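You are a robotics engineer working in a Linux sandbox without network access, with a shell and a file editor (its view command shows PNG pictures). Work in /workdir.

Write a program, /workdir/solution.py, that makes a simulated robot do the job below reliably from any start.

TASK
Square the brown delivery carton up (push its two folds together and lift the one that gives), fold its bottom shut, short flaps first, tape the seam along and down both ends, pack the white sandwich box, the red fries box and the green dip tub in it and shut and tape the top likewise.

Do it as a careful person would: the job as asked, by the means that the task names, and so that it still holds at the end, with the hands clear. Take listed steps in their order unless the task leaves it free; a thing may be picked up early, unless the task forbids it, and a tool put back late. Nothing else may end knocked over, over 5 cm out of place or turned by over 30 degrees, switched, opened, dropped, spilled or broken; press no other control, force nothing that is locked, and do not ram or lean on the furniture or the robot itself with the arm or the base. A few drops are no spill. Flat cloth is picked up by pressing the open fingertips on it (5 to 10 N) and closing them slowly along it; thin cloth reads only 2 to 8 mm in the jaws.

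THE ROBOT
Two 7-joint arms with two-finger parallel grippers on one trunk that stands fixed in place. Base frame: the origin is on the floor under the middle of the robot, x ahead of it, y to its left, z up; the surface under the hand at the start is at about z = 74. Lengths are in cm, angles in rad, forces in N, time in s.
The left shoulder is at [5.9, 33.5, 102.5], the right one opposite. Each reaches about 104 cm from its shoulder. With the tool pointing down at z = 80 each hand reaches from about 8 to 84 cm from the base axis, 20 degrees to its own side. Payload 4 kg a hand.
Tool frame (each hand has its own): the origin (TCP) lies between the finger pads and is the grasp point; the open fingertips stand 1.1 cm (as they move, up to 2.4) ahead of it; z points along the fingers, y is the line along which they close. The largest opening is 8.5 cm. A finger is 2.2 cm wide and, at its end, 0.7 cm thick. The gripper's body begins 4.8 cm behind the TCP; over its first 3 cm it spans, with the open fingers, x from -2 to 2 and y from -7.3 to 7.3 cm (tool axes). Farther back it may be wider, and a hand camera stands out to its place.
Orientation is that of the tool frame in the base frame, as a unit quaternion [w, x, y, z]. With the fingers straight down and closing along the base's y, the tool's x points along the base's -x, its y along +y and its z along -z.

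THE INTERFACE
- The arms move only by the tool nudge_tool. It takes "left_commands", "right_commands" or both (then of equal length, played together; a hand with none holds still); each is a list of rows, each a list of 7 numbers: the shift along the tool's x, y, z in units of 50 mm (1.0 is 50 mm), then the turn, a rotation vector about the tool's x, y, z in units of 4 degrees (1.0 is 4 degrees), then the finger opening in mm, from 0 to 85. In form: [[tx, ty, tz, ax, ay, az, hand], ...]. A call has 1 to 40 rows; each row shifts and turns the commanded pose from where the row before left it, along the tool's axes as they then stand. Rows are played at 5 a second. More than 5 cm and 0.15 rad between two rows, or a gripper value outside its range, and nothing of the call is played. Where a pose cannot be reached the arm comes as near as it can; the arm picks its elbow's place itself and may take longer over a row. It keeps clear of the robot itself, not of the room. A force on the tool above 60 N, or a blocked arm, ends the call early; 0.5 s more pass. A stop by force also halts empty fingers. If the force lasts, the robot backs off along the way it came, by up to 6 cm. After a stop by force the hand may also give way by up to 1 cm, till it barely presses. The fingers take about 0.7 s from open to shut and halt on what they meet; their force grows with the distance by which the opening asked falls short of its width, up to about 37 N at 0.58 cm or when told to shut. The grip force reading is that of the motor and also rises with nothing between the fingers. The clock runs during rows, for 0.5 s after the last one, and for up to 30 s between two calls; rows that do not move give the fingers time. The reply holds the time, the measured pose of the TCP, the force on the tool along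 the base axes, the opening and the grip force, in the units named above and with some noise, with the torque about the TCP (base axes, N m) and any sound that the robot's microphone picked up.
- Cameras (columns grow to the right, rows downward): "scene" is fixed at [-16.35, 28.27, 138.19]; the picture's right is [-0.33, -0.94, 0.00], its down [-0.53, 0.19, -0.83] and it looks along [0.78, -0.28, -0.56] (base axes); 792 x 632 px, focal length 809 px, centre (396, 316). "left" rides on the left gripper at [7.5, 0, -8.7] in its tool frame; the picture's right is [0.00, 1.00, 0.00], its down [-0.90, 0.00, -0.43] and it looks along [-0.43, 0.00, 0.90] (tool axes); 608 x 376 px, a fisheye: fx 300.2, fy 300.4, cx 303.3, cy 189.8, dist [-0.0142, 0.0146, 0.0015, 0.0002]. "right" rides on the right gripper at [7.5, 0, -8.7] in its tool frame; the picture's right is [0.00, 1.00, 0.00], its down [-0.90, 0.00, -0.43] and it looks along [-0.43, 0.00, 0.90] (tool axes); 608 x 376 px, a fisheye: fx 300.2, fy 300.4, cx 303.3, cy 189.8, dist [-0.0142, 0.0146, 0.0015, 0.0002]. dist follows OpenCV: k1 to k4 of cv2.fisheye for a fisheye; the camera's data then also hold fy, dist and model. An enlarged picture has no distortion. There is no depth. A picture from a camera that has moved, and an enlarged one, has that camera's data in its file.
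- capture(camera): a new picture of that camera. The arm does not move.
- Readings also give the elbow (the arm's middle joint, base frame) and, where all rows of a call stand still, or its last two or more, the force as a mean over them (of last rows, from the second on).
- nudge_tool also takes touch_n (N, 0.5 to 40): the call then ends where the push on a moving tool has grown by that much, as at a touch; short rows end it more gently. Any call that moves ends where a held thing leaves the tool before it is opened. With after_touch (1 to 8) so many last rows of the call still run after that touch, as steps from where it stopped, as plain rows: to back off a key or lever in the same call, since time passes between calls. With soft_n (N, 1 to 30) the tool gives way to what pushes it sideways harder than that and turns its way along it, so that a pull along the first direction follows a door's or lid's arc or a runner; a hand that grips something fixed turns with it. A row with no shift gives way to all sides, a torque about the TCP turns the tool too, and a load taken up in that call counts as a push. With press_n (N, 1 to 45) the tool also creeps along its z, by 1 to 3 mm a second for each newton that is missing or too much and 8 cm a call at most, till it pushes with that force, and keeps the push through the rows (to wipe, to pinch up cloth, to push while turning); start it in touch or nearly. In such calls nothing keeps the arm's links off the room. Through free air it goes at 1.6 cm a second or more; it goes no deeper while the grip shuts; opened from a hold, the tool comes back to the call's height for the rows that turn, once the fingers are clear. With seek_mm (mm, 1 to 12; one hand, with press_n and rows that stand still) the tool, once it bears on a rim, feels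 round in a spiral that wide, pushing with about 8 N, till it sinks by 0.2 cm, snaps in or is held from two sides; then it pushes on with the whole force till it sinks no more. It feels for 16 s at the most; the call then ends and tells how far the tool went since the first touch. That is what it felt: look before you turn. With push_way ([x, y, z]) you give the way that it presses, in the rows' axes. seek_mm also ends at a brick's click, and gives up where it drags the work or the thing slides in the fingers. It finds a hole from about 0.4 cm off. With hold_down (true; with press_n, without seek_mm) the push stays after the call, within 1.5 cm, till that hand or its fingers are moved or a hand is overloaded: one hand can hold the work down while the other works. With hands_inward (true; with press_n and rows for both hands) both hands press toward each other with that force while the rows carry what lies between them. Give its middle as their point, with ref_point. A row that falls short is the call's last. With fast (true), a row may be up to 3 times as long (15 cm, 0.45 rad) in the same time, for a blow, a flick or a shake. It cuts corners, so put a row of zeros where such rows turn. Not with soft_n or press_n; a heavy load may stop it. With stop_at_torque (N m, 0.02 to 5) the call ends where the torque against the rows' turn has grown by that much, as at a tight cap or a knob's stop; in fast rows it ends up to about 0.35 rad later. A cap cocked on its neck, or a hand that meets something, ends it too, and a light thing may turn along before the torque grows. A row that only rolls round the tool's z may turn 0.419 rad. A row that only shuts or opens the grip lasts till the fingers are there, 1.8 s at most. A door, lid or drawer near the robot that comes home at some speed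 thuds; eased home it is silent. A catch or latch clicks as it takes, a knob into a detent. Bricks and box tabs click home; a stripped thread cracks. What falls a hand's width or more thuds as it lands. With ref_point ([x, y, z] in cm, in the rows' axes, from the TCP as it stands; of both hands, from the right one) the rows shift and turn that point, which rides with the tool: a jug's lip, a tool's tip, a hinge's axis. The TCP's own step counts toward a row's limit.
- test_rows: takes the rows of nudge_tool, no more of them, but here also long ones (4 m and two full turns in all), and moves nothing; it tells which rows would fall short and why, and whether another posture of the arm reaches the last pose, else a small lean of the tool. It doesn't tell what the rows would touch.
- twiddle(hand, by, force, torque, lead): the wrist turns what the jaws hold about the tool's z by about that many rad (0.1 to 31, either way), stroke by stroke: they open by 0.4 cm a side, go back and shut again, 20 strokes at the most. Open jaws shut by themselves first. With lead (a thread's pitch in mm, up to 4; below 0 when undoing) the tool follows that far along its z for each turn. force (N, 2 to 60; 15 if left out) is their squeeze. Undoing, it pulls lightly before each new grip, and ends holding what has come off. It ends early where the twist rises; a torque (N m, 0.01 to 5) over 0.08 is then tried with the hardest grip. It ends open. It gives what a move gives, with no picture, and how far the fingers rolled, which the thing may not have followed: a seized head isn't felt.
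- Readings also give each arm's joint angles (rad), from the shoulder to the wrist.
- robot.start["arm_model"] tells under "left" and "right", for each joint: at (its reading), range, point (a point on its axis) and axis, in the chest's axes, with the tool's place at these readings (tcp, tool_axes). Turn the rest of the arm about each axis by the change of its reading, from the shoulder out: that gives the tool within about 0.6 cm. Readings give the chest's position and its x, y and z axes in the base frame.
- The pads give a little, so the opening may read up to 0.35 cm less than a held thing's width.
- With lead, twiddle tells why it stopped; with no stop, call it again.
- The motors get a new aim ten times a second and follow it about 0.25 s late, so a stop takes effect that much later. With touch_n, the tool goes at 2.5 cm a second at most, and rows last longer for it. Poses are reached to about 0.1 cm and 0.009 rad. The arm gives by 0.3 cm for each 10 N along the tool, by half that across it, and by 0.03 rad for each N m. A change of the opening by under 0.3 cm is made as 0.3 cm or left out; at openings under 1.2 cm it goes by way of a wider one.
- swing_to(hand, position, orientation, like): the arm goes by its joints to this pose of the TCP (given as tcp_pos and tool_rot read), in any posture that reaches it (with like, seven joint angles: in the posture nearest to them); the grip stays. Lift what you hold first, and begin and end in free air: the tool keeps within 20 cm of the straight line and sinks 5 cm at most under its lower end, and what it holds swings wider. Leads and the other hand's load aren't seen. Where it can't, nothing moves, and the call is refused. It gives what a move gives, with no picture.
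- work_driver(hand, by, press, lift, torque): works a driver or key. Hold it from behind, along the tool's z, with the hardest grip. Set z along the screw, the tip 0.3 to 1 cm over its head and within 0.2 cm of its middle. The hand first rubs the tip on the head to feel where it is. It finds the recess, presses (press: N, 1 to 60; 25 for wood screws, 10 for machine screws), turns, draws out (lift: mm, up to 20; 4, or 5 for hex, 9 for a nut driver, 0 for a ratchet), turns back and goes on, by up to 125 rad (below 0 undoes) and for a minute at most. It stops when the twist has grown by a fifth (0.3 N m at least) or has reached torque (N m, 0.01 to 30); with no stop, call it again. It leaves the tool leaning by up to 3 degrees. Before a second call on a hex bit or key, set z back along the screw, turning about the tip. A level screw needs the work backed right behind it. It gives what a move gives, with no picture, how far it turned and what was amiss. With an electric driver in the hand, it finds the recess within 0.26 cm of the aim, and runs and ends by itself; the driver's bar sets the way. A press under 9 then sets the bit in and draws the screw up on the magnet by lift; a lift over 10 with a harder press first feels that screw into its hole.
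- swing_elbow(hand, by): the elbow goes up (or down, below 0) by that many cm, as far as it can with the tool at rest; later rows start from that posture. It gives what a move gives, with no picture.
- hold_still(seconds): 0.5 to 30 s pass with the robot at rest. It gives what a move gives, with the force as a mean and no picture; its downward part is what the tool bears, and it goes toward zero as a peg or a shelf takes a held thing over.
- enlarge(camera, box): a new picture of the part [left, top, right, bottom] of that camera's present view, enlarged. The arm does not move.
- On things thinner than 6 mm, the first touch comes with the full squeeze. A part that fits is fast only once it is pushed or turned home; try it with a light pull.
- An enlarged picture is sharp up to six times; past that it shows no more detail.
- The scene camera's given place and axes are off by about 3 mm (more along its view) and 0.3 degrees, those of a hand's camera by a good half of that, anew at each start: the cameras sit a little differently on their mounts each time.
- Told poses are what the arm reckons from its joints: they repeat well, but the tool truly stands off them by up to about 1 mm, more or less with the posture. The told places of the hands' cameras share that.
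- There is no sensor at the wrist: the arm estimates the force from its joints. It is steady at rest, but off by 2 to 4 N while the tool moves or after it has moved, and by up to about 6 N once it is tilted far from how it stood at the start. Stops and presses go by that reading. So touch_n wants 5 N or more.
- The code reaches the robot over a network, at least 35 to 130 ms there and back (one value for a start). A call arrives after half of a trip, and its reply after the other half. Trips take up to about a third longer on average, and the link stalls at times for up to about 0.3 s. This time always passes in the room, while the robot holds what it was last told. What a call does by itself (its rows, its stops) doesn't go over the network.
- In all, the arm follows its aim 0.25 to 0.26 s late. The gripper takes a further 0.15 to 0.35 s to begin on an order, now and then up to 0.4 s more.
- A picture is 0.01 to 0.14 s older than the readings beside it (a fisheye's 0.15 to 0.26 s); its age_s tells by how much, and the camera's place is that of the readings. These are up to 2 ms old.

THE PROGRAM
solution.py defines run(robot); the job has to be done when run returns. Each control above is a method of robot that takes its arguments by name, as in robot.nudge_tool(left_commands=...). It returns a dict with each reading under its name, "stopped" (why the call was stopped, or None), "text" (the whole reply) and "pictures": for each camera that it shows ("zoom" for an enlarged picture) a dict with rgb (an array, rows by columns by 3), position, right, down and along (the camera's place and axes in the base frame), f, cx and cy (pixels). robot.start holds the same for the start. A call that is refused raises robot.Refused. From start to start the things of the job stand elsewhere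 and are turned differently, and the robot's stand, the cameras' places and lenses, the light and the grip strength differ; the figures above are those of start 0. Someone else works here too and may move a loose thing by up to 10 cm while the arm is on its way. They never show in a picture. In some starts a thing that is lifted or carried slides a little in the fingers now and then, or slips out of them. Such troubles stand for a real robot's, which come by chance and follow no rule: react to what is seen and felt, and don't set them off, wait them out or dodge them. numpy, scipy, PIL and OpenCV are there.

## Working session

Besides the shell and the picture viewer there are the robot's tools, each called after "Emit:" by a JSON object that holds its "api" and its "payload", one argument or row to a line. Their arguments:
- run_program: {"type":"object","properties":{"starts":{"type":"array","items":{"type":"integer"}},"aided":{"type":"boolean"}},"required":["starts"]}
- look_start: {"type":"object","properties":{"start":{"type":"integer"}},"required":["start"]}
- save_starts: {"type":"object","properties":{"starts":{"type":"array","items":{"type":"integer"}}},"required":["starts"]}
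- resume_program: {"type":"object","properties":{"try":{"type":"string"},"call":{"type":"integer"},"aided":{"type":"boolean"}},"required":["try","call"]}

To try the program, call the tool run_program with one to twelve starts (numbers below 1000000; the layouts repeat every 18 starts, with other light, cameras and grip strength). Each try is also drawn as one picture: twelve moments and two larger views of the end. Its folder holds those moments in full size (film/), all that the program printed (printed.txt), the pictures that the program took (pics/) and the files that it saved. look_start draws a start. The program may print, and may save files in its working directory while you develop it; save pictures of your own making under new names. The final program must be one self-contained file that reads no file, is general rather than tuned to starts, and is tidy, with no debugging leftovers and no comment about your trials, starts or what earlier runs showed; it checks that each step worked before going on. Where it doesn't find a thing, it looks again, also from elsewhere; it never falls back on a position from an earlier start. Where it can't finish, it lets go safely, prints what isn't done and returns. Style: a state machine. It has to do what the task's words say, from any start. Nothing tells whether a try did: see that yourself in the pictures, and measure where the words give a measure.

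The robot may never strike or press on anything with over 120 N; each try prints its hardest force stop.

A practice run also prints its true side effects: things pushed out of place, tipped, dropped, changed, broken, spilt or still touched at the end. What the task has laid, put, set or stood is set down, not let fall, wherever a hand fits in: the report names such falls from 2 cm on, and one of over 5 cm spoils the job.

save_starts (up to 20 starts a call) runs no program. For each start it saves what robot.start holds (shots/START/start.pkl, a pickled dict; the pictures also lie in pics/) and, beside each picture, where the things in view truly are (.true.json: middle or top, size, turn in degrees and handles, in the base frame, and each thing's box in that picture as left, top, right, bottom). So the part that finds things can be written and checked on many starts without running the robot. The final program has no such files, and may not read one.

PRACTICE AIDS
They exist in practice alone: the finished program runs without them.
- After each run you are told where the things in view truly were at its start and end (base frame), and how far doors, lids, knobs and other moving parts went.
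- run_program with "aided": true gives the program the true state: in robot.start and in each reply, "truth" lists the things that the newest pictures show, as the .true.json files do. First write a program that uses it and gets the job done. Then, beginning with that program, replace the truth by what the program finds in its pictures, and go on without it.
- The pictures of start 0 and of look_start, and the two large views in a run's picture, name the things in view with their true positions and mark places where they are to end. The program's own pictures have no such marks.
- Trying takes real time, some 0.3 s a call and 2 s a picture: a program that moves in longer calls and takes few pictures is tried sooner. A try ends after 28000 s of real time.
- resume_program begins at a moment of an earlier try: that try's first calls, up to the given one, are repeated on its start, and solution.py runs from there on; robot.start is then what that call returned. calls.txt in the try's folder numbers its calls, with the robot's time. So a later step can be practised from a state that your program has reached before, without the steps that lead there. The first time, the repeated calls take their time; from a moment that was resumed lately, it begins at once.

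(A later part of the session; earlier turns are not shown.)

```bash
cd /workdir && ls runs | tail -12 && for s in 241 234 242 238 245; do echo "== $s"; grep -E 'DROP|LIES|!!|see fallen|>> ' runs/037_start$s/log.txt | cut -c1-200 | head -50; done
```

```text
036_start223
036_start224
036_start228
036_start233
037_start234
037_start235
037_start238
037_start241
037_start242
037_start243
037_start245
037_start248
== 241
>> square at call 3
>> check_square at call 23
>> turn at call 31
>> fold_short at call 48
>> fetch_gun at call 48
>> tape at call 60
!! tape: the tape gun slipped out of the fingers
>> locate_gun at call 62
   see fallen (73.1 -46.9 78.9) 121 face (-0.9 -0.5 0.0) true [73.3, -47.2, 78.9] 121.0 tilt 90 False
LIES (73.3 -47.2 78.9) yaw 121.0 tilt 90 z [67.6, 90.3] local(28.5 2.2 4.9) edge 29 far 69 off 132 fresh False turn -60
>> push_gun at call 66
>> locate_gun at call 70
   see fallen (83.2 -42.3 77.0) 95 face (0.0 0.0 1.0) true [83.5, -42.4, 76.9] 96.0 tilt 0 False
LIES (83.5 -42.4 76.9) yaw 96.0 tilt 0 z [74.0, 79.8] local(28.2 13.5 2.9) edge 40 far 78 off 103 fresh False turn 15
>> push_gun at call 74
>> locate_gun at call 78
   see fallen (84.6 -42.0 77.0) 107 face (0.0 0.0 1.0) true [84.8, -42.0, 76.9] 107.0 tilt 0 False
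LIES (84.8 -42.0 76.9) yaw 107.0 tilt 0 z [74.0, 79.8] local(28.3 14.9 2.9) edge 41 far 79 off 113 fresh False turn 15
>> push_gun at call 82
>> locate_gun at call 86
   see fallen (85.8 -41.6 77.0) 119 face (0.0 0.0 1.0) true [86.0, -41.6, 76.9] 120.0 tilt 0 False
LIES (86.0 -41.6 76.9) yaw 120.0 tilt 0 z [74.0, 79.8] local(28.4 16.1 2.9) edge 42 far 81 off 126 fresh False turn 15
>> push_gun at call 93
>> locate_gun at call 97
   see fallen (86.7 -41.2 77.0) 132 face (0.0 0.0 1.0) true [86.9, -41.0, 76.9] 133.0 tilt 0 False
LIES (86.9 -41.0 76.9) yaw 133.0 tilt 0 z [74.0, 79.8] local(28.2 17.2 2.9) edge 43 far 81 off 138 fresh False turn 15
>> push_gun at call 101
>> locate_gun at call 108
   see fallen (87.6 -40.3 77.0) 145 face (0.0 0.0 1.0) true [87.6, -40.1, 76.9] 146.0 tilt 0 False
LIES (87.6 -40.1 76.9) yaw 146.0 tilt 0 z [74.0, 79.8] local(27.7 18.2 2.9) edge 44 far 82 off 151 fresh False turn 150
>> push_gun at call 112
>> locate_gun at call 117
   see fallen None true [85.2, -30.4, 76.9] -136.0 tilt 0 False
   see fallen (85.3 -21.7 77.0) 91 face (0.0 0.0 -1.0) true [85.2, -30.4, 76.9] -136.0 tilt 0 False
LIES (85.2 -30.4 76.9) yaw -136.0 tilt 0 z [74.0, 79.8] local(17.8 19.8 2.9) edge 41 far 79 off -138 fresh False turn 15
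>> push_gun at call 125
>> locate_gun at call 129
   see fallen (92.5 -31.9 77.0) -120 face (0.0 0.0 1.0) true [92.6, -31.9, 76.9] -120.0 tilt 0 False
LIES (92.6 -31.9 76.9) yaw -120.0 tilt 0 z [74.0, 79.8] local(22.1 26.0 2.9) edge 49 far 87 off -121 fresh False turn -15
>> push_gun at call 133
!! push_gun: an arm was stopped: stopped in row 27 (right hand): the arm was blocked (forearm on something outside); the commanded pose is now the measured one
>> locate_gun at call 139
   see fallen (93.3 -32.2 78.9) -137 face (0.7 -0.7 0.0) true [94.7, -32.8, 76.9] -140.0 tilt 0 False
LIES (94.7 -32.8 76.9) yaw -140.0 tilt 0 z [74.0, 79.8] local(23.8 27.6 2.9) edge 51 far 89 off -140 fresh False turn 150
>> push_gun at call 143
>> locate_gun at call 147
   see fallen (94.8 -32.9 77.0) -140 face (0.0 0.0 1.0) true [94.7, -32.8, 76.9] -140.0 tilt 0 False
LIES (94.7 -32.8 76.9) yaw -140.0 tilt 0 z [74.0, 79.8] local(23.8 27.6 2.9) edge 51 far 89 off -140 fresh False turn 105
>> push_gun at call 151
!! push_gun: the fingers do not get down beside the tape gun
== 234
>> square at call 3
>> check_square at call 23
>> turn at call 27
>> fold_short at call 42
>> fetch_gun at call 42
>> tape at call 54
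DROP 6 hub(74.2 -40.6 85.2) local(29.4 -3.0 11.2) edge 4
!! tape: the tape gun slipped out of the fingers
>> locate_gun at call 60
   see fallen (75.9 -37.7 82.8) 108 face (-1.0 -0.3 0.0) true [75.9, -37.9, 82.7] 111.0 tilt 90 True
LIES (75.9 -37.9 82.7) yaw 111.0 tilt 90 z [67.1, 98.3] local(27.7 -0.3 8.7) edge 7 far 70 off 115 fresh True turn -60
>> push_gun at call 64
>> locate_gun at call 68
   see fallen (88.8 -30.9 77.0) 162 face (0.0 0.0 1.0) true [88.8, -30.7, 76.9] 162.0 tilt 0 False
LIES (88.8 -30.7 76.9) yaw 162.0 tilt 0 z [74.0, 79.8] local(26.8 14.4 2.9) edge 21 far 83 off 160 fresh False turn -120
>> push_gun at call 72
>> locate_gun at call 80
   see fallen (86.7 -35.0 77.0) 56 face (0.0 0.0 1.0) true [86.9, -35.2, 76.9] 55.0 tilt 0 False
LIES (86.9 -35.2 76.9) yaw 55.0 tilt 0 z [74.0, 79.8] local(30.1 10.8 2.9) edge 17 far 81 off 56 fresh False turn 0
>> fetch_gun at call 84
>> tape at call 92
DROP 10 hub(75.3 -36.1 108.5) local(25.8 -0.0 34.5) edge 8
!! tape: the tape gun slipped out of the fingers
>> locate_gun at call 96
   see fallen (79.9 -22.2 77.0) -136 face (0.0 0.0 1.0) true [75.0, -35.0, 111.9] -79.0 tilt 90 False
LIES (75.0 -35.0 111.9) yaw -79.0 tilt 90 z [96.6, 127.3] local(24.7 0.1 37.9) edge 8 far 69 off -78 fresh False turn -165
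>> push_gun at call 100
>> locate_gun at call 105
   see fallen (80.9 -30.7 77.0) 141 face (0.0 0.0 1.0) true [81.6, -30.9, 76.9] 140.0 tilt 0 False
LIES (81.6 -30.9 76.9) yaw 140.0 tilt 0 z [74.0, 79.8] local(23.9 7.9 2.9) edge 16 far 76 off 138 fresh False turn -75
>> push_gun at call 109
>> locate_gun at call 114
   see fallen (75.8 -33.6 77.0) 68 face (0.0 0.0 1.0) true [76.2, -33.7, 76.9] 67.0 tilt 0 False
LIES (76.2 -33.7 76.9) yaw 67.0 tilt 0 z [74.0, 79.8] local(24.1 1.8 2.9) edge 10 far 70 off 67 fresh False turn 0
>> fetch_gun at call 118
>> tape at call 126
DROP 3 hub(77.4 -35.4 81.1) local(26.1 2.1 7.1) edge 10
!! tape: the tape gun slipped out of the fingers
>> locate_gun at call 132
   see fallen (83.5 -40.8 77.0) 86 face (0.0 0.0 1.0) true [83.9, -41.0, 76.9] 85.0 tilt 0 False
LIES (83.9 -41.0 76.9) yaw 85.0 tilt 0 z [74.0, 79.8] local(34.0 5.6 2.9) edge 10 far 78 off 90 fresh False turn 0
>> fetch_gun at call 136
!! fetch_gun: the fingers do not get down beside the tape gun
>> locate_gun at call 145
   see fallen (83.5 -40.8 77.0) 86 face (0.0 0.0 1.0) true [83.9, -41.0, 76.9] 85.0 tilt 0 False
LIES (83.9 -41.0 76.9) yaw 85.0 tilt 0 z [74.0, 79.8] local(34.0 5.6 2.9) edge 10 far 78 off 90 fresh False turn 0
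>> fetch_gun at call 149
!! fetch_gun: the fingers do not get down beside the tape gun
>> locate_gun at call 158
   see fallen (83.5 -40.5 77.0) 86 face (0.0 0.0 1.0) true [83.8, -40.8, 76.9] 85.0 tilt 0 False
== 242
>> square at call 3
>> check_square at call 23
>> draw_in at call 27
>> check_square at call 30
>> turn at call 34
>> fold_short at call 49
>> fetch_gun at call 49
>> tape at call 61
DROP 6 hub(77.4 -44.2 85.4) local(29.1 2.0 11.4) edge 9
!! tape: the tape gun slipped out of the fingers
>> locate_gun at call 67
   see fallen (79.3 -40.2 82.8) 89 face (-1.0 0.0 0.0) true [79.1, -39.9, 82.7] 88.0 tilt 90 False
LIES (79.1 -39.9 82.7) yaw 88.0 tilt 90 z [67.1, 98.3] local(26.0 5.5 8.7) edge 13 far 73 off 93 fresh False turn -45
>> push_gun at call 71
>> locate_gun at call 75
   see fallen (94.0 -41.0 77.0) 148 face (0.0 0.0 1.0) true [94.0, -40.9, 76.9] 148.0 tilt 0 False
LIES (94.0 -40.9 76.9) yaw 148.0 tilt 0 z [74.0, 79.8] local(33.7 18.3 2.9) edge 23 far 88 off 153 fresh False turn -120
>> push_gun at call 79
!! push_gun: the fingers do not get down beside the tape gun
>> locate_gun at call 85
   see fallen (94.0 -41.2 77.0) 147 face (0.0 0.0 1.0) true [93.9, -41.0, 76.9] 147.0 tilt 0 False
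LIES (93.9 -41.0 76.9) yaw 147.0 tilt 0 z [74.0, 79.8] local(33.7 18.2 2.9) edge 23 far 88 off 152 fresh False turn -120
>> push_gun at call 89
>> locate_gun at call 94
   see fallen (83.9 -49.0 77.0) 104 face (0.0 0.0 1.0) true [84.1, -49.2, 76.9] 106.0 tilt 0 False
LIES (84.1 -49.2 76.9) yaw 106.0 tilt 0 z [74.0, 79.8] local(36.6 5.7 2.9) edge 10 far 80 off 117 fresh False turn -60
>> push_gun at call 98
>> locate_gun at call 103
   see fallen (79.1 -48.9 77.0) 43 face (0.0 0.0 1.0) true [79.3, -49.3, 76.9] 43.0 tilt 0 False
LIES (79.3 -49.3 76.9) yaw 43.0 tilt 0 z [74.0, 79.8] local(34.5 1.4 2.9) edge 7 far 75 off 55 fresh False turn 0
>> fetch_gun at call 107
>> tape at call 115
DROP 3 hub(76.2 -44.6 81.1) local(28.9 0.8 7.1) edge 8
!! tape: the tape gun slipped out of the fingers
>> locate_gun at call 121
   see fallen (81.1 -50.2 77.0) 82 face (0.0 0.0 1.0) true [81.2, -50.2, 76.9] 84.0 tilt 0 False
LIES (81.2 -50.2 76.9) yaw 84.0 tilt 0 z [74.0, 79.8] local(36.1 2.7 2.9) edge 7 far 77 off 97 fresh False turn 0
>> fetch_gun at call 125
>> tape at call 134
DROP 2 hub(78.5 -43.3 81.0) local(28.8 3.5 7.0) edge 10
!! tape: the tape gun slipped out of the fingers
>> locate_gun at call 140
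   see fallen (81.5 -48.8 77.0) 71 face (0.0 0.0 1.0) true [81.6, -49.0, 76.9] 71.0 tilt 0 False
LIES (81.6 -49.0 76.9) yaw 71.0 tilt 0 z [74.0, 79.8] local(35.3 3.6 2.9) edge 8 far 77 off 83 fresh False turn 0
>> fetch_gun at call 144
>> tape at call 152
DROP 7 hub(75.0 -46.0 88.0) local(29.6 -0.9 14.0) edge 6
!! tape: the tape gun slipped out of the fingers
>> locate_gun at call 158
   see fallen (74.5 -39.6 82.8) 128 face (-0.8 -0.6 0.0) true [74.3, -39.5, 82.7] 128.0 tilt 90 False
== 238
>> square at call 3
>> check_square at call 23
>> draw_in at call 27
>> check_square at call 30
>> turn at call 34
>> fold_short at call 49
>> fetch_gun at call 49
>> tape at call 61
DROP 10 hub(73.5 -42.1 108.2) local(25.9 0.2 34.2) edge 8
!! tape: the tape gun slipped out of the fingers
>> locate_gun at call 65
   see fallen (90.9 -55.2 77.0) 99 face (0.0 0.0 1.0) true [73.2, -41.1, 112.0] 162.0 tilt 89 False
LIES (73.2 -41.1 112.0) yaw 162.0 tilt 89 z [96.6, 127.5] local(24.9 0.4 38.0) edge 8 far 68 off 168 fresh False turn -75
>> push_gun at call 69
>> locate_gun at call 74
   see fallen (80.3 -55.0 77.0) 53 face (0.0 0.0 1.0) true [80.6, -55.0, 76.9] 53.0 tilt 0 True
LIES (80.6 -55.0 76.9) yaw 53.0 tilt 0 z [74.0, 79.8] local(40.6 0.8 2.9) edge 3 far 78 off 69 fresh True turn 0
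>> fetch_gun at call 78
>> tape at call 86
DROP 9 hub(74.9 -45.4 94.0) local(29.5 0.0 20.0) edge 6
!! tape: the tape gun slipped out of the fingers
>> locate_gun at call 92
   see fallen None true [76.5, -45.9, 97.9] 116.0 tilt 90 False
   see fallen None true [76.5, -45.9, 97.9] 116.0 tilt 90 False
   see fallen None true [76.5, -45.9, 97.9] 116.0 tilt 90 False
LIES (76.5 -45.9 97.9) yaw 116.0 tilt 90 z [81.6, 114.2] local(30.7 1.2 23.9) edge 7 far 72 off 126 fresh False turn 0
!! locate_gun: the tape gun is not to be seen
>> locate_gun at call 104
   see fallen None true [76.5, -45.9, 97.9] 116.0 tilt 90 False
   see fallen None true [76.5, -45.9, 97.9] 116.0 tilt 90 False
   see fallen None true [76.5, -45.9, 97.9] 116.0 tilt 90 False
LIES (76.5 -45.9 97.9) yaw 116.0 tilt 90 z [81.6, 114.2] local(30.7 1.2 23.9) edge 7 far 72 off 126 fresh False turn 0
!! locate_gun: the tape gun is not to be seen
>> locate_gun at call 116
   see fallen None true [76.5, -45.9, 97.9] 116.0 tilt 90 False
   see fallen None true [76.5, -45.9, 97.9] 116.0 tilt 90 False
   see fallen None true [76.5, -45.9, 97.9] 116.0 tilt 90 False
LIES (76.5 -45.9 97.9) yaw 116.0 tilt 90 z [81.6, 114.2] local(30.7 1.2 23.9) edge 7 far 72 off 126 fresh False turn 0
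!! locate_gun: the tape gun is not to be seen
>> locate_gun at call 128
   see fallen None true [76.5, -45.9, 97.9] 116.0 tilt 90 False
   see fallen None true [76.5, -45.9, 97.9] 116.0 tilt 90 False
   see fallen None true [76.5, -45.9, 97.9] 116.0 tilt 90 False
LIES (76.5 -45.9 97.9) yaw 116.0 tilt 90 z [81.6, 114.2] local(30.7 1.2 23.9) edge 7 far 72 off 126 fresh False turn 0
!! locate_gun: the tape gun is not to be seen
>> locate_gun at call 140
   see fallen None true [76.5, -45.9, 97.9] 116.0 tilt 90 False
   see fallen None true [76.5, -45.9, 97.9] 116.0 tilt 90 False
   see fallen None true [76.5, -45.9, 97.9] 116.0 tilt 90 False
LIES (76.5 -45.9 97.9) yaw 116.0 tilt 90 z [81.6, 114.2] local(30.7 1.2 23.9) edge 7 far 72 off 126 fresh False turn 0
== 245
>> square at call 3
>> check_square at call 23
>> turn at call 27
>> fold_short at call 42
>> fetch_gun at call 42
>> tape at call 54
DROP 10 hub(76.6 -37.0 108.4) local(26.0 0.1 34.4) edge 9
!! tape: the tape gun slipped out of the fingers
>> locate_gun at call 58
   see fallen (78.2 -33.3 82.8) 50 face (-0.8 0.6 0.0) true [78.3, -33.1, 82.7] 50.0 tilt 90 True
LIES (78.3 -33.1 82.7) yaw 50.0 tilt 90 z [67.1, 98.3] local(23.3 3.5 8.7) edge 13 far 72 off 50 fresh True turn 0
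>> push_gun at call 62
>> locate_gun at call 66
   see fallen (91.3 -40.7 77.0) 102 face (0.0 0.0 1.0) true [91.1, -40.6, 76.9] 104.0 tilt 0 True
LIES (91.1 -40.6 76.9) yaw 104.0 tilt 0 z [74.0, 79.8] local(36.0 11.2 2.9) edge 16 far 85 off 109 fresh True turn -75
>> push_gun at call 70
>> locate_gun at call 76
   see fallen (80.3 -42.6 77.0) 64 face (0.0 0.0 1.0) true [80.3, -42.7, 76.9] 63.0 tilt 0 True
LIES (80.3 -42.7 76.9) yaw 63.0 tilt 0 z [74.0, 79.8] local(32.7 0.7 2.9) edge 7 far 75 off 70 fresh True turn 0
>> fetch_gun at call 80
>> tape at call 88
DROP 8 hub(78.8 -41.2 97.7) local(30.7 0.1 23.7) edge 7
!! tape: the tape gun slipped out of the fingers
>> locate_gun at call 92
   see fallen None true [78.4, -40.6, 80.9] 95.0 tilt 90 False
   see fallen None true [78.4, -40.6, 80.9] 95.0 tilt 90 False
   see fallen None true [78.4, -40.6, 80.9] 95.0 tilt 90 False
LIES (78.4 -40.6 80.9) yaw 95.0 tilt 90 z [72.4, 89.4] local(30.0 0.0 6.9) edge 7 far 73 off 101 fresh False turn 0
!! locate_gun: the tape gun is not to be seen
>> locate_gun at call 104
   see fallen None true [78.4, -40.6, 80.9] 95.0 tilt 90 False
   see fallen None true [78.4, -40.6, 80.9] 95.0 tilt 90 False
   see fallen None true [78.4, -40.6, 80.9] 95.0 tilt 90 False
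LIES (78.4 -40.6 80.9) yaw 95.0 tilt 90 z [72.4, 89.4] local(30.0 0.0 6.9) edge 7 far 73 off 101 fresh False turn 0
!! locate_gun: the tape gun is not to be seen
>> locate_gun at call 116
   see fallen None true [78.4, -40.6, 80.9] 95.0 tilt 90 False
   see fallen None true [78.4, -40.6, 80.9] 95.0 tilt 90 False
   see fallen None true [78.4, -40.6, 80.9] 95.0 tilt 90 False
LIES (78.4 -40.6 80.9) yaw 95.0 tilt 90 z [72.4, 89.4] local(30.0 0.0 6.9) edge 7 far 73 off 101 fresh False turn 0
!! locate_gun: the tape gun is not to be seen
>> locate_gun at call 128
   see fallen None true [78.4, -40.6, 80.9] 95.0 tilt 90 False
   see fallen None true [78.4, -40.6, 80.9] 95.0 tilt 90 False
   see fallen None true [78.4, -40.6, 80.9] 95.0 tilt 90 False
LIES (78.4 -40.6 80.9) yaw 95.0 tilt 90 z [72.4, 89.4] local(30.0 0.0 6.9) edge 7 far 73 off 101 fresh False turn 0
!! locate_gun: the tape gun is not to be seen
>> locate_gun at call 140
   see fallen None true [78.4, -40.6, 80.9] 95.0 tilt 90 False
   see fallen None true [78.4, -40.6, 80.9] 95.0 tilt 90 False
```

```bash
cd /workdir && wc -l src/*
```

```text
  163 src/10_geometry.py
  313 src/20_arms.py
  362 src/30_eyes.py
  400 src/40_poses.py
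  643 src/50_job.py
 1881 total
```

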